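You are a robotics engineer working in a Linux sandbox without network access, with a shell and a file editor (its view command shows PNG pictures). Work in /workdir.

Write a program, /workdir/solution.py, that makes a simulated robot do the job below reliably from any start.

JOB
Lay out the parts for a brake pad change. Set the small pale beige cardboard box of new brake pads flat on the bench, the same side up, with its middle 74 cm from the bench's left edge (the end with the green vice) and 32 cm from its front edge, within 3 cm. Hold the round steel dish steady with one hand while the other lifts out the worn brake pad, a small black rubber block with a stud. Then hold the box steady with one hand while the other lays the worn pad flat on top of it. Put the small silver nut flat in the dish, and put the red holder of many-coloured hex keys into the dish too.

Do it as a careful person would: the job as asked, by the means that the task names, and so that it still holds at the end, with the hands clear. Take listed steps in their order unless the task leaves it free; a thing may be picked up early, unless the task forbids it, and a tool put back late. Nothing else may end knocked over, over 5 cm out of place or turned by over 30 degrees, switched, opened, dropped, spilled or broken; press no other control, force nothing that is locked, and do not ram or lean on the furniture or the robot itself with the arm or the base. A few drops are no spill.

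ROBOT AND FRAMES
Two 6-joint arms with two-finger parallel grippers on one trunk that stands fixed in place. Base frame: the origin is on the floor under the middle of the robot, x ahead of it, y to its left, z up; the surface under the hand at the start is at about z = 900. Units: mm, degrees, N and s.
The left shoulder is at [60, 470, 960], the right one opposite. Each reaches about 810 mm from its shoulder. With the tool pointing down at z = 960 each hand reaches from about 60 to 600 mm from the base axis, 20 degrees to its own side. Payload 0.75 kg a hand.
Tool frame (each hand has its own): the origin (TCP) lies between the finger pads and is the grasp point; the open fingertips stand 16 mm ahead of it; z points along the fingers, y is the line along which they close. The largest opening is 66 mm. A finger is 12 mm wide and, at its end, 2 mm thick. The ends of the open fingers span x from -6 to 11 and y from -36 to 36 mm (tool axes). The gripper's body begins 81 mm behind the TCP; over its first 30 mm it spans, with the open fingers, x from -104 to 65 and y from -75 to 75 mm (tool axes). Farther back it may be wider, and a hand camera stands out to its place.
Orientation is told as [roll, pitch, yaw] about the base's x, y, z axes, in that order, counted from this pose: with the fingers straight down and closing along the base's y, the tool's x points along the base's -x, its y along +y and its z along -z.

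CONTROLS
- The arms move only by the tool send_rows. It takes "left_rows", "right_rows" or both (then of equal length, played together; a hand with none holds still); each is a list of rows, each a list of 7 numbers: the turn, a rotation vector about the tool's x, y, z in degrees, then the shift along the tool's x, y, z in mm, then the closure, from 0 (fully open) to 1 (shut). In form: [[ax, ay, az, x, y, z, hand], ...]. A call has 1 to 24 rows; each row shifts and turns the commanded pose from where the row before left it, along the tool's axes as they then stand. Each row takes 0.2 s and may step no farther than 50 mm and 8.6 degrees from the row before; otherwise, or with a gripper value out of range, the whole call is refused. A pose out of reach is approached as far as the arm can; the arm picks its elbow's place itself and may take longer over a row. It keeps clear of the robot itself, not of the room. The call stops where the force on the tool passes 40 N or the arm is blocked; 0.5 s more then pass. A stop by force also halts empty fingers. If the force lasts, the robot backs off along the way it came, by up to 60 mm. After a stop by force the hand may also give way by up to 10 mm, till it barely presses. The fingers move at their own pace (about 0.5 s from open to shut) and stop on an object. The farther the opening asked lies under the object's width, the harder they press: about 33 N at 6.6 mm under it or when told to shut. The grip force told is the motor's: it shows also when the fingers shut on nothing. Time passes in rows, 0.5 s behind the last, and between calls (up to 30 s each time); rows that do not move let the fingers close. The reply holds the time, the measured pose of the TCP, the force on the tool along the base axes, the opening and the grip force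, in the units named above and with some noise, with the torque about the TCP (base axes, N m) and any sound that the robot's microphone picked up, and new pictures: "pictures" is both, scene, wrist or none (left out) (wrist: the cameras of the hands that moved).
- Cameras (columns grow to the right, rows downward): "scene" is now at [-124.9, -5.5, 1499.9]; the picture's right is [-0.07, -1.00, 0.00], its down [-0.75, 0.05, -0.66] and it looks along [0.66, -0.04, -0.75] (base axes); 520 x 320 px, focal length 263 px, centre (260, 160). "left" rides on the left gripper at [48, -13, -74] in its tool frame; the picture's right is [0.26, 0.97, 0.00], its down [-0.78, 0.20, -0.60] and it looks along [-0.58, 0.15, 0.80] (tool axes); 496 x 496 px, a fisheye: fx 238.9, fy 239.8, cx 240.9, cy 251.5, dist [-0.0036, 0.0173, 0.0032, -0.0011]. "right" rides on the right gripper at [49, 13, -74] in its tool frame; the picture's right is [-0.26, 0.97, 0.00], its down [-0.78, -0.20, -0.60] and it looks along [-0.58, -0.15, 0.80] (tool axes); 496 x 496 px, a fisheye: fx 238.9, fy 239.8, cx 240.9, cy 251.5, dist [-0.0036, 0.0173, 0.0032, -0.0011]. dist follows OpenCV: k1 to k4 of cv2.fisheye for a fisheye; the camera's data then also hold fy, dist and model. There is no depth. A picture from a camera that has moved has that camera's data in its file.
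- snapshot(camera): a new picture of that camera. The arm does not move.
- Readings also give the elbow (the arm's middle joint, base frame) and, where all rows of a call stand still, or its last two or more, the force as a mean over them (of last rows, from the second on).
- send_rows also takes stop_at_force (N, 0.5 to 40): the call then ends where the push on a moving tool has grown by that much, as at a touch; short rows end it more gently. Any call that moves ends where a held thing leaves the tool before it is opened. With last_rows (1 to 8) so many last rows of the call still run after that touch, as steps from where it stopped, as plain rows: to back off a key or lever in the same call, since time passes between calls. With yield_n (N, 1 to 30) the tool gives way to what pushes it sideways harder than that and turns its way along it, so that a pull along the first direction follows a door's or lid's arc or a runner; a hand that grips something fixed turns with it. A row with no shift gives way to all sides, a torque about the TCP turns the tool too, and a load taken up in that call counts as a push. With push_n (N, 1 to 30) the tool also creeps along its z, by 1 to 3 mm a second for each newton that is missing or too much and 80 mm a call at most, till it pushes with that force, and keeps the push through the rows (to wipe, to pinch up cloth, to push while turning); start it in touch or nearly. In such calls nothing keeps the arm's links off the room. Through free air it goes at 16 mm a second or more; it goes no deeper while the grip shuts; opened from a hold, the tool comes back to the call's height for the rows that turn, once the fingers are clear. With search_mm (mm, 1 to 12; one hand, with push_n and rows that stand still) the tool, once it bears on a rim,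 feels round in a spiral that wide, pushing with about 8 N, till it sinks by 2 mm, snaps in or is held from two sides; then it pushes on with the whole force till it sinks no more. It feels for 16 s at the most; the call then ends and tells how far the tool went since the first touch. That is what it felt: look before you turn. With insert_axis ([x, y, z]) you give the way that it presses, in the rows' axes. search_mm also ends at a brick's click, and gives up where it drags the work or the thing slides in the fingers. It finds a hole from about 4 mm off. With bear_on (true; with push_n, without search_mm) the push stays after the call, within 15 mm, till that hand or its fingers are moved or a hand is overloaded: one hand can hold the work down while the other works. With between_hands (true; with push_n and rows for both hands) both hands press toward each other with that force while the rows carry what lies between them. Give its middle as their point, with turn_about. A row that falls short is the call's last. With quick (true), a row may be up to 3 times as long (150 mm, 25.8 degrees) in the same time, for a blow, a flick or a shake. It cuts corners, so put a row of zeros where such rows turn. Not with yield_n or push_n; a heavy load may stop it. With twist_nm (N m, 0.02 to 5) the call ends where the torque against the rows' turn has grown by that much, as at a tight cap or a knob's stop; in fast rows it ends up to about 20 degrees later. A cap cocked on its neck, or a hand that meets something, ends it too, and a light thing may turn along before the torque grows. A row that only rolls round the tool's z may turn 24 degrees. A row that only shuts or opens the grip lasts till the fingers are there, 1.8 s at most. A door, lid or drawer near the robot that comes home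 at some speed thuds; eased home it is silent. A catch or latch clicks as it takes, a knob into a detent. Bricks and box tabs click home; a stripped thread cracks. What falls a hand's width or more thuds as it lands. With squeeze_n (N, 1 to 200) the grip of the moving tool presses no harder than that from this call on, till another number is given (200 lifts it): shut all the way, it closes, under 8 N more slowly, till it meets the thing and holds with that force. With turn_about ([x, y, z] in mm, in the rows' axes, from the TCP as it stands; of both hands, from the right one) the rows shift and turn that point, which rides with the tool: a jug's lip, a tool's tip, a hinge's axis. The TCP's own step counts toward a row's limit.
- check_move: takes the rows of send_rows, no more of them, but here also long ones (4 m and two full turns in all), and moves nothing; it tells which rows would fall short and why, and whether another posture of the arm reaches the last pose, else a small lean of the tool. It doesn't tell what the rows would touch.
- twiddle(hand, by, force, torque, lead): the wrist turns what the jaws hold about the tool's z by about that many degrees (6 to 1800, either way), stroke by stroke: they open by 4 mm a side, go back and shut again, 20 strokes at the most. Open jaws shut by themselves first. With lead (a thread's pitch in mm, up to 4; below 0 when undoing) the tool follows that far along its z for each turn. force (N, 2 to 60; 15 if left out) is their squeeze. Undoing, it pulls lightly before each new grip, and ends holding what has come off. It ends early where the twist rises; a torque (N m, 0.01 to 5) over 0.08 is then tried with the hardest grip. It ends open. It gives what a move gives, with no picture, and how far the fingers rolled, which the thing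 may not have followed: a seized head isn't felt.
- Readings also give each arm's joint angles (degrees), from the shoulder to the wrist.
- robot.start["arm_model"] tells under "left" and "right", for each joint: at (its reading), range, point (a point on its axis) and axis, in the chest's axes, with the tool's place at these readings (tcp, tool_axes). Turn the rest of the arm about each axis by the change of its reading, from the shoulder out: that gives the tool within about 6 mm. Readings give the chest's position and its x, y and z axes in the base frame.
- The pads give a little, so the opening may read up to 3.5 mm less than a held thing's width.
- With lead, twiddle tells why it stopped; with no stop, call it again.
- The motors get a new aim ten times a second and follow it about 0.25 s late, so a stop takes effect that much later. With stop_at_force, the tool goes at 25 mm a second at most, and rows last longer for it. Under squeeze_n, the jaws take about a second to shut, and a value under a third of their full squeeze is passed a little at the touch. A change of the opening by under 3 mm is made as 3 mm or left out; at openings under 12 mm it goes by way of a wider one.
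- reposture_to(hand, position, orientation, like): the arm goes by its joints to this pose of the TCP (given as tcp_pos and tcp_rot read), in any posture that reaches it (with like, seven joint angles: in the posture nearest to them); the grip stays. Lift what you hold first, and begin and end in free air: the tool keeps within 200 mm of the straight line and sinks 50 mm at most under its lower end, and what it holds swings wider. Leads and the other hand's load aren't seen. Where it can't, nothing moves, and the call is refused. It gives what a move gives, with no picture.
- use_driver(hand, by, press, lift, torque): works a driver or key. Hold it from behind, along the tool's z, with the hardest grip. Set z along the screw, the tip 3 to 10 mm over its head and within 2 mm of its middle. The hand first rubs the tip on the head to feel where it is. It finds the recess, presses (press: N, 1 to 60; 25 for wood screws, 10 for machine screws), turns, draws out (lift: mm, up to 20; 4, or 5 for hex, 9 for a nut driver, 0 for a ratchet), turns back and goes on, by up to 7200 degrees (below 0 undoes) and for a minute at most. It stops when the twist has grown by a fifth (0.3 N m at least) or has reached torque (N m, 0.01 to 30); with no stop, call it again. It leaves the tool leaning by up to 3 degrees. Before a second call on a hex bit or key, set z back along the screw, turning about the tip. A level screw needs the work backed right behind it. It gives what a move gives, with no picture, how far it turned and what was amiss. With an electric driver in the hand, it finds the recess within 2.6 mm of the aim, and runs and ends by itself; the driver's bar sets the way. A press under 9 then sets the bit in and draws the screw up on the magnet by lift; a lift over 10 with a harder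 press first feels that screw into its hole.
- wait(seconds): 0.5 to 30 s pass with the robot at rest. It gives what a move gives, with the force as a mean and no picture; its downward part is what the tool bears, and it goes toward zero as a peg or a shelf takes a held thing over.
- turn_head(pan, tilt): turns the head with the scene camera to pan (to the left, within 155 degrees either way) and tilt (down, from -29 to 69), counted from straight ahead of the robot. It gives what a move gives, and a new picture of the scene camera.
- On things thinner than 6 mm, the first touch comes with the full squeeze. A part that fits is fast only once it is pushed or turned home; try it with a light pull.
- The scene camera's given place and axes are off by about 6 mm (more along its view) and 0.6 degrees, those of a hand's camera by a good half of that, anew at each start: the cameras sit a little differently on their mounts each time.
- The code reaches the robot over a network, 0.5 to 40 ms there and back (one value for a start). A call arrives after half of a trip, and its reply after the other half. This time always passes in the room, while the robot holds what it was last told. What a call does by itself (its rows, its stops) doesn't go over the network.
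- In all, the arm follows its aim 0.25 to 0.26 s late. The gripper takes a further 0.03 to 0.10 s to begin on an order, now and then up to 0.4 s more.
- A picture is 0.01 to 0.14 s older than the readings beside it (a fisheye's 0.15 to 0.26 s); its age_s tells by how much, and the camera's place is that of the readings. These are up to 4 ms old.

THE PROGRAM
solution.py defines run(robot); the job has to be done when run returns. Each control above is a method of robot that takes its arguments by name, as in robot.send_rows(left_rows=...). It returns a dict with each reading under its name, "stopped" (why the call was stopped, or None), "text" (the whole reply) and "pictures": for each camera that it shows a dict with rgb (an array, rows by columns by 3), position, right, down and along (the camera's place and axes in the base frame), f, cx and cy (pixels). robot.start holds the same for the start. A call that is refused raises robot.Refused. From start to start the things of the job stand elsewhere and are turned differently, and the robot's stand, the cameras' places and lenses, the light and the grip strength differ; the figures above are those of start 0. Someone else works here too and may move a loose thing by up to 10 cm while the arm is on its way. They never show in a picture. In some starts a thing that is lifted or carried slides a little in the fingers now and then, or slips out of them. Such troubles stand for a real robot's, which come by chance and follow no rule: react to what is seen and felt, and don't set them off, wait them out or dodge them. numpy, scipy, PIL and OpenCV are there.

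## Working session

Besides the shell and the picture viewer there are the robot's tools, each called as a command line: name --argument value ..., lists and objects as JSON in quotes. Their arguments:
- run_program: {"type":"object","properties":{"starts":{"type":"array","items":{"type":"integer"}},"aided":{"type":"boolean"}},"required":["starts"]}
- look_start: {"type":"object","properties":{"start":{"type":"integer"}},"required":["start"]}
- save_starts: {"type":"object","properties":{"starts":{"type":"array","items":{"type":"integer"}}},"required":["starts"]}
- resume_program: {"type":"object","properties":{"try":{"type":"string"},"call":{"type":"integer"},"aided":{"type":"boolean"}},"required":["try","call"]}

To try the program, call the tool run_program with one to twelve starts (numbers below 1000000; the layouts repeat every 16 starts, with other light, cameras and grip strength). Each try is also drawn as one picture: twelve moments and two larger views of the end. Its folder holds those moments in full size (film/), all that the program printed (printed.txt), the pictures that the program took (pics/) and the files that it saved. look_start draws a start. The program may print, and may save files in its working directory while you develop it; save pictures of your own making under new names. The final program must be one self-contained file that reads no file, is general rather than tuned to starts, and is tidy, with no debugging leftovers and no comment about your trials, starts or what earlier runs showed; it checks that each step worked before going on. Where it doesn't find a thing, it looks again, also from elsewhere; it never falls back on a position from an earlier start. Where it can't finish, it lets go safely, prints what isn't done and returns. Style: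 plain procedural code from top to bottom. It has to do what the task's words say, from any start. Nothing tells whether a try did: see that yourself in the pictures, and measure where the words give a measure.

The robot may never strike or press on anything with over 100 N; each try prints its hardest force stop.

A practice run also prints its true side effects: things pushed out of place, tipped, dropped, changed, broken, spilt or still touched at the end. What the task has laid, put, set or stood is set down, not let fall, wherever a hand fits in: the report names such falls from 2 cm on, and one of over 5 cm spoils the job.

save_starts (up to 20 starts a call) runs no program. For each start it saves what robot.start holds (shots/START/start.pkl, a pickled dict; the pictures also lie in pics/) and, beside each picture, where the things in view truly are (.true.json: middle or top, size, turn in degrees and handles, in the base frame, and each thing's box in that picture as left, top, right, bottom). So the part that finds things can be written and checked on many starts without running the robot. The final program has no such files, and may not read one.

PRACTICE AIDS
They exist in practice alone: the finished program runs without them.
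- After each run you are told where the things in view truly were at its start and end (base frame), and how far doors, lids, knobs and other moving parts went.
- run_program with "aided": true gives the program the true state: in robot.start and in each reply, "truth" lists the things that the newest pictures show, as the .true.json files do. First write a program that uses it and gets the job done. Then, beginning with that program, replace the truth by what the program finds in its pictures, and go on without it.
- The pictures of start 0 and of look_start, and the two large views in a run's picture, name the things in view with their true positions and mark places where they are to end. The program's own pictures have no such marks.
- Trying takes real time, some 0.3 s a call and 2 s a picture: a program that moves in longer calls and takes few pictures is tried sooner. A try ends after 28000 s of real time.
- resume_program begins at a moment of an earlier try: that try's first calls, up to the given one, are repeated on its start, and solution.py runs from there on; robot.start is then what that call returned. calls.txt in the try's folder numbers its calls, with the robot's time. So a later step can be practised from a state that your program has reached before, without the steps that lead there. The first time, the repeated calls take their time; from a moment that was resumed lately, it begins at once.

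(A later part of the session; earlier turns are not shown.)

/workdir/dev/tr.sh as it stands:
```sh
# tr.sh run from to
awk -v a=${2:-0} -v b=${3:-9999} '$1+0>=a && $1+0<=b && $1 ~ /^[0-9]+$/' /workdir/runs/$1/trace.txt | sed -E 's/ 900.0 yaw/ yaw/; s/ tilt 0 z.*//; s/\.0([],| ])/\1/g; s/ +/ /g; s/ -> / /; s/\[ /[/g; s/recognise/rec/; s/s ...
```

run_program --starts '[107,105,109]' --aided true

```text
start 107: the program ran to its end; ended at 322 s after 150 calls; force stops 0; side effects: none; picture: runs/027_start107/film.png
truly, at the start (base frame, mm): brake pad box middle [486.0, 216.0, 916.0], turned -90.0 degrees; service bench top top [680.0, -100.0, 900.0], turned -90.0 degrees; steel parts dish middle [420.0, -20.0, 921.0], turned -90.0 degrees; worn brake block middle [430.0, -20.0, 919.0], turned -90.0 degrees; nut middle [340.0, 190.0, 904.0], turned 170.0 degrees; hex key set middle [510.0, -130.0, 914.0], turned 0.0 degrees; large sprocket middle [600.0, 540.0, 901.0], turned -90.0 degrees; sponge middle [350.0, -500.0, 916.0]
truly, at the end (base frame, mm): brake pad box middle [554.0, 55.0, 916.0], turned -80.0 degrees; service bench top top [680.0, -100.0, 900.0], turned -90.0 degrees; steel parts dish middle [420.0, -20.0, 921.0], turned -90.0 degrees; worn brake block middle [432.0, -18.0, 919.0], turned -90.0 degrees; hex key set middle [423.0, -16.0, 938.0], turned 51.0 degrees; sponge middle [350.0, -500.0, 916.0]; bolt middle [350.0, -600.0, 909.0], turned -90.0 degrees; inflator chuck middle [577.0, -386.0, 911.0], turned 90.0 degrees; axle nut spanner middle [573.0, -514.0, 903.0], turned -28.0 degrees; small sprocket middle [580.0, 430.0, 901.0], turned -90.0 degrees; large sprocket middle [600.0, 540.0, 901.0], turned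 -90.0 degrees; gauge zero key middle [675.0, -427.0, 1087.0], slid to -0.0 (shut 0.0, open 2.0); inflator hose middle [655.0, -285.0, 907.0]; chain guard plate middle [570.0, -741.0, 906.0], turned -90.0 degrees; bearing block middle [690.0, 540.0, 928.0], turned -90.0 degrees
truly, parts that move: gauge zero key slides from 0 (shut) to 2 (open) mm: -0 at the start, -0 to -0 on the way, -0 at the end; vice jaw slides from 0 (shut) to 70 (open) mm: 44 at the start, 44 to 44 on the way, 44 at the end; vice handle turns from 0 (shut) to 6300 (open) degrees: 3960 at the start, 3960 to 3960 on the way, 3960 at the end; cleaner time dial turns from -50 (shut) to 50 (open) degrees: -50 at the start, -50 to -50 on the way, -50 at the end; cleaner lid turns from 0 (shut) to 100 (open) degrees: -0 at the start, -0 to -0 on the way, -0 at the end; cleaner start key slides from 0 (shut) to 2 (open) mm: -0 at the start, -0 to -0 on the way, -0 at the end; inflator start key slides from 0 (shut) to 2 (open) mm: -0 at the start, -0 to -0 on the way, -0 at the end; inflator minus key slides from 0 (shut) to 2 (open) mm: -0 at the start, -0 to -0 on the way, -0 at the end
sabotage The keys slipped out of the right hand.
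misplaced keys 423.8 -115.8 900.0 yaw -0.7 | true [427.0, -117.0] yaw -2.0 tilt 0 z [900.0, 928.0]
All parts are laid out.

start 105: the program ran to its end; ended at 363 s after 175 calls; force stops 0; side effects: none; picture: runs/027_start105/film.png
truly, at the start (base frame, mm): brake pad box middle [411.0, 129.0, 916.0], turned -90.0 degrees; service bench top top [680.0, -100.0, 900.0], turned -90.0 degrees; steel parts dish middle [420.0, -20.0, 921.0], turned -90.0 degrees; worn brake block middle [430.0, -20.0, 919.0], turned -90.0 degrees; nut middle [337.0, 190.0, 904.0], turned -145.0 degrees; hex key set middle [501.0, -251.0, 914.0], turned 131.0 degrees; small sprocket middle [580.0, 430.0, 901.0], turned -90.0 degrees; sponge middle [350.0, -500.0, 916.0]
truly, at the end (base frame, mm): brake pad box middle [554.0, 49.0, 916.0], turned -80.0 degrees; service bench top top [680.0, -100.0, 900.0], turned -90.0 degrees; steel parts dish middle [419.0, -21.0, 921.0], turned -90.0 degrees; worn brake block middle [436.0, -20.0, 919.0], turned -97.0 degrees; hex key set middle [413.0, -29.0, 938.0], turned -129.0 degrees; sponge middle [350.0, -500.0, 916.0]; bolt middle [350.0, -600.0, 909.0], turned -90.0 degrees; inflator chuck middle [577.0, -386.0, 911.0], turned 90.0 degrees; small sprocket middle [580.0, 430.0, 901.0], turned -90.0 degrees; axle nut spanner middle [573.0, -514.0, 903.0], turned -28.0 degrees; gauge zero key middle [675.0, -427.0, 1087.0], slid to -0.0 (shut 0.0, open 2.0); large sprocket middle [600.0, 540.0, 901.0], turned -90.0 degrees; inflator hose middle [655.0, -285.0, 907.0]; bearing block middle [690.0, 540.0, 928.0], turned -90.0 degrees
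truly, parts that move: gauge zero key slides from 0 (shut) to 2 (open) mm: -0 at the start, -0 to -0 on the way, -0 at the end; vice jaw slides from 0 (shut) to 70 (open) mm: 44 at the start, 44 to 44 on the way, 44 at the end; cleaner time dial turns from -50 (shut) to 50 (open) degrees: -50 at the start, -50 to -50 on the way, -50 at the end; cleaner start key slides from 0 (shut) to 2 (open) mm: -0 at the start, -0 to -0 on the way, -0 at the end; inflator plus key slides from 0 (shut) to 2 (open) mm: -0 at the start, -0 to -0 on the way, -0 at the end; inflator start key slides from 0 (shut) to 2 (open) mm: -0 at the start, -0 to -0 on the way, -0 at the end; inflator minus key slides from 0 (shut) to 2 (open) mm: -0 at the start, -0 to -0 on the way, -0 at the end; spare drill battery release button slides from 0 (shut) to 3 (open) mm: -0 at the start, -0 to -0 on the way, -0 at the end
misplaced keys 441.1 -112.3 900.0 yaw 18.3 | true [449.0, -112.0] yaw -163.0 tilt 0 z [900.0, 928.0]
All parts are laid out.

start 109: the program ran to its end; ended at 327 s after 150 calls; force stops 0; side effects: none; picture: runs/027_start109/film.png
truly, at the start (base frame, mm): brake pad box middle [432.0, 218.0, 916.0], turned -90.0 degrees; service bench top top [680.0, -100.0, 900.0], turned -90.0 degrees; steel parts dish middle [420.0, -20.0, 921.0], turned -90.0 degrees; worn brake block middle [430.0, -20.0, 919.0], turned -90.0 degrees; nut middle [394.0, 80.0, 904.0], turned -114.0 degrees; hex key set middle [510.0, -130.0, 914.0], turned 0.0 degrees; sponge middle [350.0, -500.0, 916.0]
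truly, at the end (base frame, mm): brake pad box middle [556.0, 58.0, 916.0], turned -79.0 degrees; service bench top top [680.0, -100.0, 900.0], turned -90.0 degrees; steel parts dish middle [420.0, -20.0, 921.0], turned -90.0 degrees; worn brake block middle [431.0, -18.0, 919.0], turned -90.0 degrees; nut middle [394.0, 80.0, 904.0], turned -114.0 degrees; hex key set middle [421.0, -20.0, 938.0], turned 50.0 degrees; sponge middle [350.0, -500.0, 916.0]; bolt middle [350.0, -600.0, 909.0], turned -90.0 degrees; inflator chuck middle [577.0, -386.0, 911.0], turned 90.0 degrees; small sprocket middle [580.0, 430.0, 901.0], turned -90.0 degrees; axle nut spanner middle [573.0, -514.0, 903.0], turned -28.0 degrees; gauge zero key middle [675.0, -427.0, 1087.0], slid to -0.0 (shut 0.0, open 2.0); large sprocket middle [600.0, 540.0, 901.0], turned -90.0 degrees; inflator hose middle [655.0, -285.0, 907.0]; bearing block middle [690.0, 540.0, 928.0], turned -90.0 degrees; chain guard plate middle [570.0, -741.0, 906.0], turned -90.0 degrees
truly, parts that move: gauge zero key slides from 0 (shut) to 2 (open) mm: -0 at the start, -0 to -0 on the way, -0 at the end; vice jaw slides from 0 (shut) to 70 (open) mm: 44 at the start, 44 to 44 on the way, 44 at the end; cleaner start key slides from 0 (shut) to 2 (open) mm: -0 at the start, -0 to -0 on the way, -0 at the end; cleaner time dial turns from -50 (shut) to 50 (open) degrees: -50 at the start, -50 to -50 on the way, -50 at the end; inflator start key slides from 0 (shut) to 2 (open) mm: -0 at the start, -0 to -0 on the way, -0 at the end; inflator plus key slides from 0 (shut) to 2 (open) mm: -0 at the start, -0 to -0 on the way, -0 at the end; inflator minus key slides from 0 (shut) to 2 (open) mm: -0 at the start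, -0 to -0 on the way, -0 at the end; spare drill battery release button slides from 0 (shut) to 3 (open) mm: -0 at the start, -0 to -0 on the way, -0 at the end
misplaced keys 466.6 -106.6 900.0 yaw 30.9 | true [473.0, -100.0] yaw 30.0 tilt 0 z [900.0, 928.0]
All parts are laid out.
```

```bash
cd /workdir/dev; for s in 107 105 109; do echo == $s; W=135 sh tr.sh 027_start$s 60 200 | grep -E "close_in keys|close_in False|STOP|PRINT|FAILED|open right 0|rec .* keys|find keys" | tail -14; done
```

```text
== 107
 69 PRINT misplaced keys 423.8 -115.8 yaw -0.7 | true [427, -117] yaw -2.0
 73 close_in False 
 97 close_in keys right cost 91.4 [383.8 -115.3 912.2] az 11 tilt 45 tw 11 offset 40 open 46
 102 rec 0.87 keys 424 -117.2 yaw -2.4 | true [427, -117] yaw -2.0
 105 rec 0.88 keys 423.3 -117 yaw -1.7 | true [427, -117] yaw -2.0
 109 open right 0: 36.7 force 32.6 
 115 rec 0.56 no keys 423.3 -117 yaw -1.7 | true [427, -155] yaw -1.0
 115 find keys [88. 87. 32.] keys 422.6 -155.5 yaw -0.5 | true [427, -155] yaw -1.0
 115 close_in keys right cost 0.4 [422.6 -155.5 910.5] az -1 tilt 20 tw -1 offset 0 open 58
 119 rec 0.87 keys 427.8 -155.7 yaw -1.2 | true [427, -155] yaw -1.0
 123 rec 0.89 keys 427.7 -155.5 yaw -1.1 | true [427, -155] yaw -1.0
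 128 open right 0: 35.4 force 33.3 
 148 rec 0.63 keys 429.7 -15 914 yaw 51.4 | true [423, -16] yaw 51.0
 150 PRINT All parts are laid out.
== 105
 136 rec 0.82 keys 433.7 -5.2 914 yaw 49.1 | true [423, -18] yaw -130.0
 136 close_in keys right cost 0 [433.7 -5.2 924.5] az 49 tilt 20 tw 49 offset 0 open 58
 140 rec 0.81 keys 422.6 -17.4 914 yaw 49.1 | true [423, -18] yaw -130.0
 140 close_in False 
 140 close_in keys right cost 0 [422.6 -17.4 924.5] az 49 tilt 20 tw 49 offset 0 open 58
 143 rec 0.83 keys 433.2 -5.9 914 yaw 48.6 | true [423, -18] yaw -130.0
 143 close_in False 
 144 close_in keys right cost 0 [433.2 -5.9 924.5] az 49 tilt 20 tw 49 offset 0 open 58
 147 rec 0.75 keys 431.3 -7.6 914 yaw 48.8 | true [423, -18] yaw -130.0
 151 rec 0.72 keys 432.6 -7 914 yaw 49 | true [423, -18] yaw -130.0
 155 open right 0: 35.8 force 20.9 
 167 settle FAILED 6 calls miss [0.9 0.9 6.1] stretch 534 
 173 rec 0.81 keys 422.8 -17.5 914 yaw 50 | true [413, -29] yaw -129 tilt 1 z [924, 953] 
 175 PRINT All parts are laid out.
== 109
 115 rec 0.63 keys 476.5 -96 yaw 39.9 | true [493, -129] yaw 41.0
 115 close_in keys right cost 109.2 [445.8 -121.6 912.2] az 64 tilt 45 tw 64 offset 40 open 46
 119 rec 0.61 keys 472.8 -108.1 yaw 42.6 | true [493, -129] yaw 41.0
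 119 close_in False 
 120 close_in keys right cost 55.7 [443.3 -135.2 911.6] az 43 tilt 35 tw 43 offset 40 open 58
 124 rec 0.55 no keys 472.8 -108.1 yaw 42.6 | true [493, -129] yaw 41.0
 124 find keys [57. 30. 28.] keys 493 -134.7 yaw 41.1 | true [493, -129] yaw 41.0
 124 close_in False (7s)
 125 close_in keys right cost 0.3 [493. -134.7 910.5] az 41 tilt 20 tw 41 offset 0 open 58
 128 rec 0.91 keys 491.9 -132.8 yaw 41.6 | true [493, -129] yaw 41.0
 131 rec 0.89 keys 492.8 -132.4 yaw 41.1 | true [493, -129] yaw 41.0
 135 open right 0: 35.3 force 33.2 
 148 rec 0.85 keys 421.7 -23.7 914 yaw 49.4 | true [421, -20] yaw 50.0
 150 PRINT All parts are laid out.
```

```bash
cd /workdir/dev; ls parts; wc -l parts/*.py; cat build.sh; grep -n "slide_out" parts/*.py
```

```text
10_head.py
20_geom.py
30_motion.py
40_vision.py
50_find.py
60_plan.py
70_steps.py
  100 parts/10_head.py
   81 parts/20_geom.py
  143 parts/30_motion.py
  265 parts/40_vision.py
  256 parts/50_find.py
  256 parts/60_plan.py
  380 parts/70_steps.py
 1481 total
cd /workdir/dev; if [ "$1" = final ]; then cat parts/*.py > ../solution.py; elif [ "$1" = faults ]; then cat parts/*.py logwrap.py faults.py > ../solution.py; else cat parts/*.py logwrap.py > ../solution.py; fi; python3 -m py_compile ../solution.py && wc -l ../solution.py
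parts/70_steps.py:210:def slide_out(w, hand, kind):
parts/70_steps.py:230:            slide_out(w, plan.hand, kind)
```

```bash
cd /workdir/dev; cat parts/10_head.py parts/20_geom.py parts/30_motion.py
```

```text
"""Lay out the parts for a brake pad change.

The bench's grain is mapped first. Every picture of a hand camera is matched
against that map, which tells where the hand truly is, and shapes of known size
are fitted to the pictures to tell where the parts are.

Units are mm and degrees, poses are 4 x 4 matrices in the base frame, and `w`
holds all that is known about the robot and the bench.
"""
import contextlib
import functools
import itertools
import math
from types import SimpleNamespace

import cv2
import numpy as np
from scipy.ndimage import map_coordinates
from scipy.optimize import least_squares, minimize
from scipy.spatial import ConvexHull, cKDTree
from scipy.spatial.transform import Rotation

STEPS = {"box": "setting the box in its place", "pad": "laying the worn pad on the box",
         "nut": "putting the nut in the dish", "keys": "putting the hex keys in the dish"}
KINDS = ("dish", "box", "keys", "pad", "nut")
BASE_FOR = {"pad": "box", "nut": "dish", "keys": "dish"}

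# The box's place. The aim is a little short of it, within the 30 mm allowed, which spares the arm its full stretch.
GOAL_FROM_LEFT, GOAL_FROM_FRONT, AIM_SHORT = 740.0, 320.0, 18.0
BENCH_Z = 900.0
MAP_CORNER, MAP_SHAPE, MAP_STEP = np.array([150.0, -690.0]), (420, 1120), 1.5
# The part of the bench that is mostly bare, and how far back the parts may lie.
BENCH_MIDDLE, OPEN_BENCH, WORK_DEPTH = np.array([450.0, 0.0]), np.array([180.0, 600.0]), 690.0
NO_COLOURS = np.zeros((0, 3))

# Length, width and height of the things.
SIZE = {"box": (110.0, 50.0, 32.0), "dish": (149.0, 149.0, 42.0), "pad": (50.5, 11.0, 10.0),
        "nut": (17.0, 17.0, 8.0), "hole": (8.4, 8.4, 8.0), "keys": (105.0, 36.0, 28.0),
        "tipped keys": (105.0, 26.0, 36.0)}
ROUND, LOW = ("dish", "nut", "hole"), ("pad", "nut")
DISH_FLOOR, DISH_FLOOR_RADIUS = 14.0, 60.0
# The levels above the bench on which each may lie, and how well its silhouette has to stand out.
LEVELS = {"box": [0], "dish": [0], "pad": [14, 0, 32], "nut": [0, 14], "keys": [0, 14]}
BASE_AT = {14: "dish", 32: "box"}
EDGE_TINTS = (0.2, 0.06, 0.1)
LEAST_LIKENESS = {"box": 0.55, "dish": 0.76, "pad": 0.7, "nut": 0.75, "keys": 0.45}
SURE_LIKENESS = {"box": 0.65, "dish": 0.76, "pad": 0.75, "nut": 0.6, "keys": 0.6}

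# How each is taken: the fingertips' height above its underside, the squeeze (N), and the openings,
# the tilts of the hand and the distances from its middle that will do.
GRIP = {"box": (11.0, 20, (66,), range(15, 55, 5), (0, 10, 20, 42, 48)),
        "pad": (0.5, 200, (30, 22), range(2, 45, 3), (14, -22)),
        "nut": (0.3, 200, (36, 28), range(0, 45, 10), (0,)),
        "keys": (9.0, 200, (58, 46), range(0, 50, 5), (0, 8, 20, 40))}
# A grip this far from the middle holds a thing by its end. A grip that is askew turns it into line as the fingers shut.
END_OFFSET, SKEWS = 30, (0, 12, -12, 24, -24)
HELD_WIDTH = {"dish": (1.5, 8), "box": (45, 54), "pad": (6, 15), "nut": (12, 21), "keys": (21, 40)}

RELEASE_GAP, CARRY_HEIGHT, CARRY_GAP, TRAVEL_Z = 16.0, 18.0, 15.0, 1005.0

# Fingertip places, azimuths and tilts from which the hands survey the bench and search it.
SURVEY = {"left": [((400, 620, 1110), 0, 0), ((410, 380, 1100), 0, 0), ((380, 180, 1100), -20, 0),
                   ((400, 100, 1100), -45, 25)],
          "right": [((410, -380, 1100), 0, 0), ((380, -180, 1100), 20, 0), ((400, -100, 1100), 45, 25)]}
SEARCH_POSTS = [(x, y, 35, tilt) for x, y, tilt in ((330, 40, 15), (330, 190, 0), (330, 340, 0), (450, 60, 30),
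                                                    (470, 190, 15), (470, 340, 0))]

# The arms and their grippers.
SHOULDER = {"left": np.array([60.0, 470.0, 960.0]), "right": np.array([60.0, -470.0, 960.0])}
SIDE = {"left": 1, "right": -1}
UPPER_ARM, FOREARM, WRIST_TO_TCP = 305.8, 300.0, 199.7
FULL_OPENING = 66.0
TIP = np.array([3.4, 0.0, 16.0])
# Corners of one finger, counted from its gripping face, and the edges of its tip when fully open.
FINGER = np.array([(x, y, z) for xs, ys, z in (((-1, 8), (0, 4.6), 16), ((-28, 32), (0, 30), -45))
                   for x in xs for y in ys])
FINGERTIP_EDGES = np.array([[(7.9, 37.6, 16), (12.7, 46.1, -6)], [(-1.1, 33, 16), (7.9, 33, 16)],
                            [(-9.1, 35.1, -6), (-1.1, 33, 16)]])
# The x, y and z ranges of the gripper's carriage, rail, body, two cameras and wrist.
GRIPPER_BLOCKS = [((-22, 22), (-45, 45), (-72, -50)), ((-25, 25), (-76, 76), (-97, -72)),
                  ((-60, 25), (-24, 24), (-135, -97)), ((40, 65), (-23, 23), (-95, -70)),
                  ((-112, -60), (-22, 22), (-135, -98)), ((-33, 33), (-33, 33), (-230, -135))]
EASY_STRETCH, LONGEST_STRETCH = 560.0, 596.0
# How far each joint trails its command when driven up (1) and down (-1), and the shoulder's share per 100 mm of reach.
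LAG = {1: np.array([0.2, 1.7, 0.3, 0.1, 0.1, 0.1]), -1: np.array([-0.2, -0.5, -0.5, -0.1, -0.4, -0.1])}
LAG_BY_REACH = {1: 0.48, -1: 0.14}
LAG_LIMITS = np.array([(-1.1, -1.4, -1.5, -2.0, -1.5, -1.2), (1.1, 4.2, 2.0, 1.4, 1.2, 1.4)])
LEAST_MOVE = np.array([0.08, 0.2, 0.15, 0.3, 0.2, 0.3])


class Trouble(Exception):
    """A step did not work out; the text says why."""


class Slip(Trouble):
    """The load has left the fingers."""

    def __init__(self, hand):
        super().__init__(f"The {hand.load.kind} slipped out of the {hand.name} hand.")
        self.hand = hand


# ---------------------------------------------------------------- poses

def pose(axes, place):
    T = np.eye(4)
    T[:3, :3], T[:3, 3] = axes, place
    return T


def turn(order, *angles):
    return Rotation.from_euler(order, angles[0] if len(angles) == 1 else angles, degrees=True).as_matrix()


def apply(T, points):
    return np.asarray(points, float) @ T[:3, :3].T + T[:3, 3]


def shifted(T, by):
    return pose(T[:3, :3], T[:3, 3] + by)


def raised(T, by):
    return shifted(T, [0, 0, by])


def wrap(angle, period=360.0):
    return (angle + period / 2) % period - period / 2


def heading(angle):
    return np.array([math.cos(math.radians(angle)), math.sin(math.radians(angle)), 0.0])


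def bearing(start, end):
    return math.degrees(math.atan2(end[1] - start[1], end[0] - start[0]))


def apart(a, b):
    return math.hypot(a[0] - b[0], a[1] - b[1])


def angle_between(A, B):
    return math.degrees(Rotation.from_matrix(A[:3, :3].T @ B[:3, :3]).magnitude())


def between(A, B, step, turn_step):
    """Poses on the straight way from A (left out) to B."""
    spin = Rotation.from_matrix(A[:3, :3].T @ B[:3, :3]).as_rotvec()
    way = B[:3, 3] - A[:3, 3]
    n = max(1, math.ceil(np.linalg.norm(way) / step), math.ceil(angle_between(A, B) / turn_step))
    return [pose(A[:3, :3] @ Rotation.from_rotvec(spin * k / n).as_matrix(), A[:3, 3] + way * k / n)
            for k in range(1, n + 1)]


def hand_pose(tip, azimuth=0.0, tilt=0.0, roll=0.0):
    """The tool with its fingertips at `tip`, tilted from straight down toward `azimuth`."""
    axes = turn("ZY", azimuth, -tilt) @ np.diag([-1.0, 1.0, -1.0]) @ turn("z", roll)
    return pose(axes, np.asarray(tip, float) - axes @ TIP)


def stretch(name, T):
    """Distance from the shoulder to the wrist."""
    return np.linalg.norm(T[:3, 3] - WRIST_TO_TCP * T[:3, 2] - SHOULDER[name])


def joints(name, T):
    """Base, shoulder, elbow and the three wrist angles that give the pose T."""
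    x, y, z = T[:3, 3] - WRIST_TO_TCP * T[:3, 2] - SHOULDER[name]
    far = min(math.hypot(x, y, z), UPPER_ARM + FOREARM - 3)
    base, rise = math.degrees(math.atan2(y, x)), math.degrees(math.atan2(z, math.hypot(x, y)))
    upper = rise + math.degrees(math.acos((UPPER_ARM**2 + far**2 - FOREARM**2) / (2 * UPPER_ARM * far)))
    lower = rise - math.degrees(math.acos((FOREARM**2 + far**2 - UPPER_ARM**2) / (2 * FOREARM * far)))
    wrist = Rotation.from_matrix(turn("ZY", base, 90 - lower).T @ T[:3, :3]).as_euler("ZYZ", degrees=True)
    return np.array([base, upper, upper - lower, *wrist])


def from_joints(name, q):
    upper, lower = turn("ZY", q[0], 90 - q[1]), turn("ZY", q[0], 90 - q[1] + q[2])
    axes = lower @ turn("ZYZ", *q[3:])
    return pose(axes, SHOULDER[name] + UPPER_ARM * upper[:, 2] + FOREARM * lower[:, 2] + WRIST_TO_TCP * axes[:, 2])


# ---------------------------------------------------------------- moving the arms

def new_hand(name, reply):
    """`grip` is the plan by which the hand holds something, and `load` the same if it has lifted it."""
    hand = SimpleNamespace(name=name, closure=0.0, lag=dict(LAG), off_axes=np.eye(3), off_place=np.zeros(3),
                           grip=None, load=None, colours=NO_COLOURS)
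    take_readings(hand, reply)
    hand.command = hand.reading
    return hand


def take_readings(hand, reply):
    axes = turn("xyz", *reply[hand.name + "_tcp_rot"]) @ np.diag([-1.0, 1.0, -1.0])
    hand.reading = pose(axes, reply[hand.name + "_tcp_pos"])
    hand.width, hand.elbow = reply[hand.name + "_width"], np.array(reply[hand.name + "_elbow"])


def take_all_readings(w, reply):
    for hand in w.hands.values():
        take_readings(hand, reply)


def true_pose(hand):
    return pose(hand.reading[:3, :3] @ hand.off_axes, hand.reading[:3, 3] + hand.off_place)


def as_read(hand, T):
    """What the readings will say when the tool truly is at T."""
    return pose(T[:3, :3] @ hand.off_axes.T, T[:3, 3] - hand.off_place)


def holds(hand):
    """Whether the fingers are as far apart as the gripped thing is wide."""
    least, most = HELD_WIDTH[hand.grip.kind]
    return least < hand.width < most


def send(w, hand, commands, **options):
    """Command these poses, one a row. True if the arm took them all as they were meant."""
    for first in range(0, len(commands), 24):
        rows = []
        for command in commands[first:first + 24]:
            move, hand.command = np.linalg.inv(hand.command) @ command, command
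            spin = Rotation.from_matrix(move[:3, :3]).as_rotvec(degrees=True)
            rows.append([float(v) for v in (*spin, *move[:3, 3], hand.closure)])
        reply = w.robot.send_rows(**{hand.name + "_rows": rows}, **options)
        take_all_readings(w, reply)
        why = reply["stopped"] or ""
        stopped = why or "as far as the arm can" in reply["text"]
        for each in w.hands.values():
            if stopped and each is hand or each.name + " hand" in why:
                each.command = each.reading
        for each in w.hands.values():
            if each.load and ("left the tool" in why and each.name + " hand" in why or not holds(each)):
                raise Slip(each)
        if stopped:
            return False
    return True


def sag(q, way):
    """The part of the joints' lag that comes with the arm's reach."""
    reach = UPPER_ARM * math.cos(math.radians(q[1])) + FOREARM * math.cos(math.radians(q[1] - q[2]))
    return np.array([0, LAG_BY_REACH[way] * (reach - 450) / 100, 0, 0, 0, 0])


def lead(w, hand, path, step, touching):
    """Command the poses of `path`, leading each joint by its lag.

    In free air the lags are learnt anew from where the arm came to rest.
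    """
    q = turned_at = joints(hand.name, hand.reading)
    lag = wrap(joints(hand.name, hand.command) - q)
    sense = np.zeros(6)
    commands, last = [hand.command], hand.reading
    for goal in path:
        for last in between(last, as_read(hand, goal), step, max(1.5, step / 5)):
            ahead = joints(hand.name, last)
            moves = abs(wrap(ahead - turned_at)) > LEAST_MOVE
            sense = np.where(moves, np.sign(wrap(ahead - turned_at)), sense)
            turned_at = np.where(moves, ahead, turned_at)
            for way in LAG:
                lag = np.where(sense == way, hand.lag[way] + sag(ahead, way), lag)
            if len(commands) == 1:
                commands += between(commands[-1], from_joints(hand.name, q + lag), 45, 8)
            commands += between(commands[-1], from_joints(hand.name, ahead + lag), 45, 8)
    done = send(w, hand, commands[1:] + commands[-1:] * 3)
    if done and not touching:
        now = joints(hand.name, hand.reading)
        for way, old in hand.lag.items():
            lag = np.clip(wrap(joints(hand.name, hand.command) - now) - sag(now, way), *LAG_LIMITS)
            stuck = abs(wrap(now - q)) < 0.15
            learnt = np.where(stuck, old + way * np.clip(way * (lag - old), 0, 0.4), 0.4 * old + 0.6 * lag)
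            hand.lag[way] = np.where(sense == way, learnt, old)
    return done


def relax(w, hand):
    """Take the lead off the joints, so that the arm stays where it is and does not creep on."""
    q = joints(hand.name, hand.reading)
    lag = np.mean([hand.lag[way] + sag(q, way) for way in LAG], axis=0)
    send(w, hand, between(hand.command, from_joints(hand.name, q + lag), 45, 8))


def miss(hand, T):
    """How far the fingertips are from their place in the pose T."""
    return apply(true_pose(hand), TIP) - apply(T, TIP)


def drive(w, hand, path, step, touching=False):
    """Move through the poses of `path`. False if the arm is held up.

    Near full stretch the joints' friction alone can stop the arm; it then goes on in longer steps.
    """
    for _ in range(4):
        if lead(w, hand, path, step, touching):
            return True
        nearest = np.argmin([np.linalg.norm(miss(hand, T)) for T in path])
        path, step = path[nearest:], min(2 * step, 40)
    return False


def settle(w, hand, T, slack=0.0):
    """Go to T and correct till the fingertips are there. False if something holds them off."""
    free_lag = dict(hand.lag)
    for attempt in range(6):
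        off, allowed = miss(hand, T), 1.5 + slack + 0.2 * attempt
        there = math.hypot(*off[:2]) < allowed and abs(off[2]) < allowed + 1
        if there and angle_between(true_pose(hand), T) < 2 + slack or not drive(w, hand, [T], 8):
            break
    if np.linalg.norm(miss(hand, T)) < 6 + slack:
        return True
    hand.lag = free_lag
    return False


def set_opening(w, hand, width, squeeze=200):
    closure = float(np.clip(1 - width / FULL_OPENING, 0, 1))
    if closure != hand.closure or closure == 1:
        hand.closure = closure
        send(w, hand, [hand.command] * 3, squeeze_n=squeeze)
```

```bash
cd /workdir/dev; cat parts/70_steps.py
```

```text
# ---------------------------------------------------------------- looking

def hand_picture(w, hand):
    take_all_readings(w, w.robot.wait(seconds=0.5))
    view = new_view(w.robot.snapshot(camera=hand.name)["pictures"][hand.name])
    view.pose = true_pose(hand) @ hand.mount
    view.clear = unhidden(w, hand, view)
    colours = read_colours(view, [solid(thing) for thing in w.things.values()], hand.colours)
    if w.grain is None:
        hand.colours = colours
    return view


def learn_offset(hand, reading, view):
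    tool = view.pose @ np.linalg.inv(hand.mount)
    hand.off_axes, hand.off_place = reading[:3, :3].T @ tool[:3, :3], tool[:3, 3] - reading[:3, 3]
    hand.fixed_at = reading


def look(w, hand):
    """A picture of the hand's camera. It also sets right where the hand is thought to be."""
    view = hand_picture(w, hand)
    fresh = (np.linalg.norm(hand.reading[:3, 3] - hand.fixed_at[:3, 3]) < 70
             and angle_between(hand.reading, hand.fixed_at) < 15)
    view.located = locate(view, w.grain, 9 if fresh else 36)
    if view.located:
        learn_offset(hand, hand.reading, view)
    return view


def wide_look(w, hand):
    """A look from where the hand is or, if too little of the bench shows there, from higher up."""
    view = look(w, hand)
    if not view.located:
        drive(w, hand, [within_reach(hand, raised(true_pose(hand), 60))], 20)
        view = look(w, hand)
    return view


def survey(w):
    """Map the bench, measure its edges, and find the things."""
    for hand in w.hands.values():
        park(w, hand, 550)
    head_views = [new_view(w.robot.turn_head(pan=pan, tilt=50)["pictures"]["scene"]) for pan in (-5, 25)]
    for view in head_views:
        read_colours(view)
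    hand_views, last = [], {}
    for hand in w.hands.values():
        for tip, azimuth, tilt in SURVEY[hand.name]:
            travel(w, hand, hand_pose(tip, azimuth, tilt))
            hand_views.append(hand_picture(w, hand))
            last[hand.name] = (hand.reading, hand_views[-1])
        park(w, hand)
    head_views, hand_views = map_bench(head_views, hand_views)
    for name, (reading, view) in last.items():
        learn_offset(w.hands[name], reading, view)

    outward, front = find_edge(hand_views, 180 + np.arange(-8, 8.1, 0.25))
    leftward, left = find_edge(hand_views, [outward - 90])
    w.inward, w.front = -heading(outward), -front
    corner = w.inward * w.front + heading(leftward) * left + [0, 0, BENCH_Z]
    w.goal = corner + w.inward * (GOAL_FROM_FRONT - AIM_SHORT) - heading(leftward) * GOAL_FROM_LEFT

    for kind in KINDS:
        thing = find(w, kind, hand_views)
        if thing:
            w.things[kind] = thing
    for view in head_views + hand_views:
        view.wood &= ~covered(view, [solid(thing) for thing in w.things.values()])
    w.grain = blend([grain_of(view) for view in head_views + hand_views])


def search(w, kind):
    """Look for the thing from one place after another, the nearest to where it last was first."""
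    last = w.things.pop(kind, None)
    near = last.place if last else w.goal
    posts = [(hand, hand_pose((x, SIDE[hand.name] * y, 1040), -SIDE[hand.name] * azimuth, tilt))
             for hand in w.hands.values() if not hand.grip for x, y, azimuth, tilt in SEARCH_POSTS]
    for hand, T in sorted(posts, key=lambda post: apart(near, apply(post[1], [0, 0, 150]))):
        thing = find(w, kind, [look_from(w, hand, T)])
        if thing:
            w.things[kind] = thing
            return
    w.anywhere.add(kind)
    raise Trouble(f"The {kind} is nowhere to be seen.")


def look_from(w, hand, T):
    make_room(w, hand)
    travel(w, hand, T)
    set_opening(w, hand, FULL_OPENING)
    return look(w, hand)


def relocate(w, hand, kind):
    """See where the thing has come to lie: first from where the hand is, then from elsewhere."""
    set_opening(w, hand, FULL_OPENING)
    if not update(w, kind, look(w, hand)):
        search(w, kind)


def update(w, kind, view):
    """Note where the view shows the thing, and move along what lies in or on it. False if it does not show it."""
    old = w.things[kind]
    new = recognise(w, old, view) or find(w, kind, [view], old.place)
    if new:
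        w.things[kind] = new_thing(kind, *new.place, old.yaw + wrap(new.yaw - old.yaw, 180))
        for each in list(w.things.values()):
            if base_of(each.place) == kind:
                w.things[each.kind] = new_thing(each.kind, *each.place[:2] + (new.place - old.place)[:2],
                                                each.place[2], each.yaw)
    return new is not None


# ---------------------------------------------------------------- handling

def travel(w, hand, T):
    """Take the empty hand to T, above all the things."""
    ends = [raised(end, max(0.0, TRAVEL_Z - apply(end, TIP)[2])) for end in (true_pose(hand), T)]
    way = [within_reach(hand, each) for each in way_across(hand, *ends)[::3] + [ends[1], T]]
    if not drive(w, hand, way, 40):
        raise Trouble(f"The {hand.name} arm is held up.")


def park(w, hand, aside=430):
    travel(w, hand, hand_pose((300, SIDE[hand.name] * aside, 1090)))


def make_room(w, hand):
    """Park the other hand, unless it has something to hold."""
    for other in w.hands.values():
        if other is not hand and not other.grip and abs(other.reading[1, 3]) < 400:
            park(w, other)


def rise(w, hand):
    top = min(55, TRAVEL_Z - apply(true_pose(hand), TIP)[2])
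    if top > 0:
        drive(w, hand, [within_reach(hand, raised(true_pose(hand), lift)) for lift in (top / 4, top / 2, top)], 10)


def close_in(w, plan):
    """Bring the open fingers around the thing, looking at each stage. False if it, or one beside it, has moved.

    A thing that did not show from close by, but has just been confirmed from higher up, is taken on trust.
    """
    hand, kind, points = plan.hand, plan.kind, gripper_points(plan.opening)
    make_room(w, hand)
    planned = w.things[kind]
    T = planned.pose @ plan.grip
    gaps = {each: gap_to(thing, apply(T, points)) for each, thing in w.things.items() if each != kind}
    nearby = [each for each, gap in gaps.items() if gap < 12 or each == base_of(planned.place)]
    over = planned.place[2] + SIZE[kind][2] - apply(T, TIP)[2]
    travel(w, hand, within_reach(hand, raised(T, over + 50)))
    set_opening(w, hand, plan.opening)
    confirmed = kind in w.confirmed
    w.confirmed.discard(kind)
    for looking, lift in ((wide_look, over + 14), (look, 3)):
        view = looking(w, hand)
        for each in nearby:
            update(w, each, view)
        if not update(w, kind, view) and not confirmed:
            rise(w, hand)
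            relocate(w, hand, kind)
            if apart(w.things[kind].place, planned.place) < 8:
                w.confirmed.add(kind)
            return False
        thing = w.things[kind]
        T = thing.pose @ plan.grip
        if (np.linalg.norm(thing.place - planned.place) > 12 or abs(thing.yaw - planned.yaw) > 8
                or clearance(w, apply(T, points), [kind]) < min(3, *gaps.values()) - 4):
            return False
        if not settle(w, hand, within_reach(hand, raised(T, lift))):
            return False
    return drive(w, hand, [raised(T, -2.5 if kind in LOW else 0)], 4, touching=True)


def grasp(w, plan):
    """Grip the thing as planned. False, with the hand open and drawn up, if that did not work."""
    hand = plan.hand
    if plan.cost > 260:
        raise Trouble(f"No hand can get at the {plan.kind}.")
    if not close_in(w, plan):
        rise(w, hand)
        return False
    if plan.kind not in LOW:
        relax(w, hand)
    hand.grip = plan
    set_opening(w, hand, 0, plan.squeeze)
    if not holds(hand):
        let_go(w, hand)
    return hand.grip is not None


def let_go(w, hand):
    """Open the fingers, no wider than there is room for, and draw the hand up."""
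    plan, load = hand.grip, hand.load
    hand.grip = hand.load = None
    if load:
        T = true_pose(hand)
        middle = apply(T, load.body.mean(axis=0))
        w.things[load.kind] = new_thing(load.kind, *middle[:2], ground(w, middle), bearing([0, 0], T[:2, 1]) - 90)
    if plan:
        set_opening(w, hand, min(plan.opening, SIZE[plan.kind][1] + RELEASE_GAP) if load else plan.opening)
        rise(w, hand)


def slide_out(w, hand, kind):
    """Draw the gripped thing along the bench, away from the dish, and let go of it there."""
    away = 45 * heading(bearing(w.things["dish"].place, w.things[kind].place))
    drive(w, hand, [within_reach(hand, shifted(true_pose(hand), away))], 6, touching=True)
    let_go(w, hand)
    relocate(w, hand, kind)


def pick_up(w, kind):
    """Grip the thing in order to lift it, and hand back the hand that has it."""
    for _ in range(6):
        plan = plan_grip(w, kind)
        if plan.helper and not plan.helper.kept:
            make_room(w, plan.helper.hand)
            let_go(w, plan.helper.hand)
            if not grasp(w, plan.helper):
                continue
        if not grasp(w, plan):
            continue
        if plan.slide:
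            slide_out(w, plan.hand, kind)
        else:
            hand, thing = plan.hand, w.things.pop(kind)
            plan.body = plan.body + true_pose(hand)[2, :3] * min(0.0, 3 - miss(hand, thing.pose @ plan.grip)[2])
            hand.load = plan
            w.anywhere.add(kind)
            return hand
    raise Trouble(f"The {kind} could not be gripped.")


def carry(w, hand, T):
    """Carry the load to above the pose T; higher, if something holds it up."""
    for spare in (0, 12, 24):
        if all(settle(w, hand, leg[0], 2.5) and drive(w, hand, leg[1:], 14) and np.linalg.norm(miss(hand, leg[-1])) < 20
               for leg in low_legs(w, hand, T, spare)):
            return
    raise Trouble(f"The {hand.name} arm is held up.")


def set_down_pose(w, plan):
    _, T = plan_set_down(w, plan)
    if T is None:
        raise Trouble(f"The place for the {plan.kind} is out of reach.")
    return T


def set_down(w, hand):
    """Carry the load to its place and lower it till it stands."""
    base = BASE_FOR.get(hand.load.kind)
    for _ in range(3):
        T = set_down_pose(w, hand.load)
        carry(w, hand, T)
        view = look(w, hand)
        if base:
            planned = w.things[base]
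            update(w, base, view)
            if apart(w.things[base].place, planned.place) < 12:
                T = shifted(T, w.things[base].place - planned.place)
            elif base == "box":
                w.things[base] = planned  # The other hand holds it, so it cannot have moved that far.
            else:
                continue
        if settle(w, hand, within_reach(hand, raised(T, max(9, miss(hand, T)[2] - 8)))):
            settle(w, hand, raised(T, 9))
        # A load that has slid down in the fingers stands before the hand has come all the way.
        if math.hypot(*miss(hand, T)[:2]) < 8 and miss(hand, T)[2] < 25:
            drive(w, hand, [raised(T, -4)], 3, touching=True)
            return
    raise Trouble(f"The {hand.load.kind} cannot be lowered to its place.")


def steady_box(w, hand):
    """Let the left hand go over from the dish to the box, while this hand keeps the pad out of the way."""
    carry(w, hand, waiting_pose(w, hand))
    let_go(w, w.hands["left"])
    for _ in range(5):
        if box_in_place(w) and grasp(w, plan_hold(w, "box", set_down_pose(w, hand.load))):
            return
    raise Trouble("The box could not be held.")


def free_hands(w):
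    """Lower what is still being carried onto what is under it, and let go of everything."""
    for hand in sorted(w.hands.values(), key=lambda hand: not hand.load):
        if hand.load:
            body = apply(true_pose(hand), hand.load.body)
            with contextlib.suppress(Slip):
                drive(w, hand, [raised(true_pose(hand), ground(w, body.mean(axis=0)) - body[:, 2].min() - 3)], 4, True)
        let_go(w, hand)


# ---------------------------------------------------------------- the job

def lies_right(w, kind, slack=0):
    """Whether the thing was last seen where it is to end."""
    if kind not in w.things or base_of(w.things[kind].place) != BASE_FOR.get(kind):
        return False
    place = w.things[kind].place
    if kind == "box":
        return apart(place, w.goal) < 10 + slack
    if kind == "pad":
        along, across, _ = abs(apply(np.linalg.inv(w.things["box"].pose), place))
        return along < 38 + slack and across < 13 + slack
    off_middle = apart(place, w.things["dish"].place)
    return abs(off_middle - 42) < 14 + slack if kind == "nut" else off_middle < 15 + slack


def box_in_place(w):
    """See to it that the box is in its place, also if it has been moved since it was set there."""
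    return lies_right(w, "box", 6) or move(w, "box")


def move(w, kind):
    """Take the thing to its place, and see whether it lies there."""
    for each in ("dish", "box", kind):
        if each not in w.things:
            search(w, each)
    if kind != "pad" and lies_right(w, kind):
        return True
    if kind == "pad" and not box_in_place(w):
        return False
    hand = pick_up(w, kind)
    try:
        if kind == "pad":
            steady_box(w, hand)
        set_down(w, hand)
        laid = True
    except Slip as slip:
        if slip.hand is not hand:
            raise
        print(slip)
        laid = kind != "pad"
    let_go(w, hand)
    if kind == "pad":
        free_hands(w)
    relocate(w, hand, kind)
    return laid and lies_right(w, kind)


def inspect(w):
    """Look everything over from above, and hand back what is not in its place any more."""
    middle = (w.things["dish"].place + w.things["box"].place) / 2
    view = look_from(w, w.hands["left"], hand_pose(middle + [-25, 25, 125], -45, 20))
    for kind in KINDS:
        update(w, kind, view)
    return [kind for kind in STEPS if not lies_right(w, kind, 6)]


def run(robot):
    w = SimpleNamespace(robot=robot, hands={name: new_hand(name, robot.start) for name in SIDE}, things={},
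                        anywhere=set(), confirmed=set(), grain=None)
    for hand in w.hands.values():
        hand.mount = camera_mount(hand, robot.start["pictures"][hand.name])
    undone = list(STEPS)
    for _ in range(16):
        try:
            if w.grain is None:
                survey(w)
            if move(w, undone[0]):
                undone = undone[1:] or inspect(w)
        except Exception as trouble:
            # Whatever went wrong, the hands let go, and the step begins anew with a look for its thing.
            print(trouble)
            free_hands(w)
            w.things.pop(undone[0], None)
        if not undone:
            break
    with contextlib.suppress(Trouble):
        for hand in w.hands.values():
            park(w, hand)
    print("Not done: " + "; ".join(STEPS[kind] for kind in undone) if undone else "All parts are laid out.")
```

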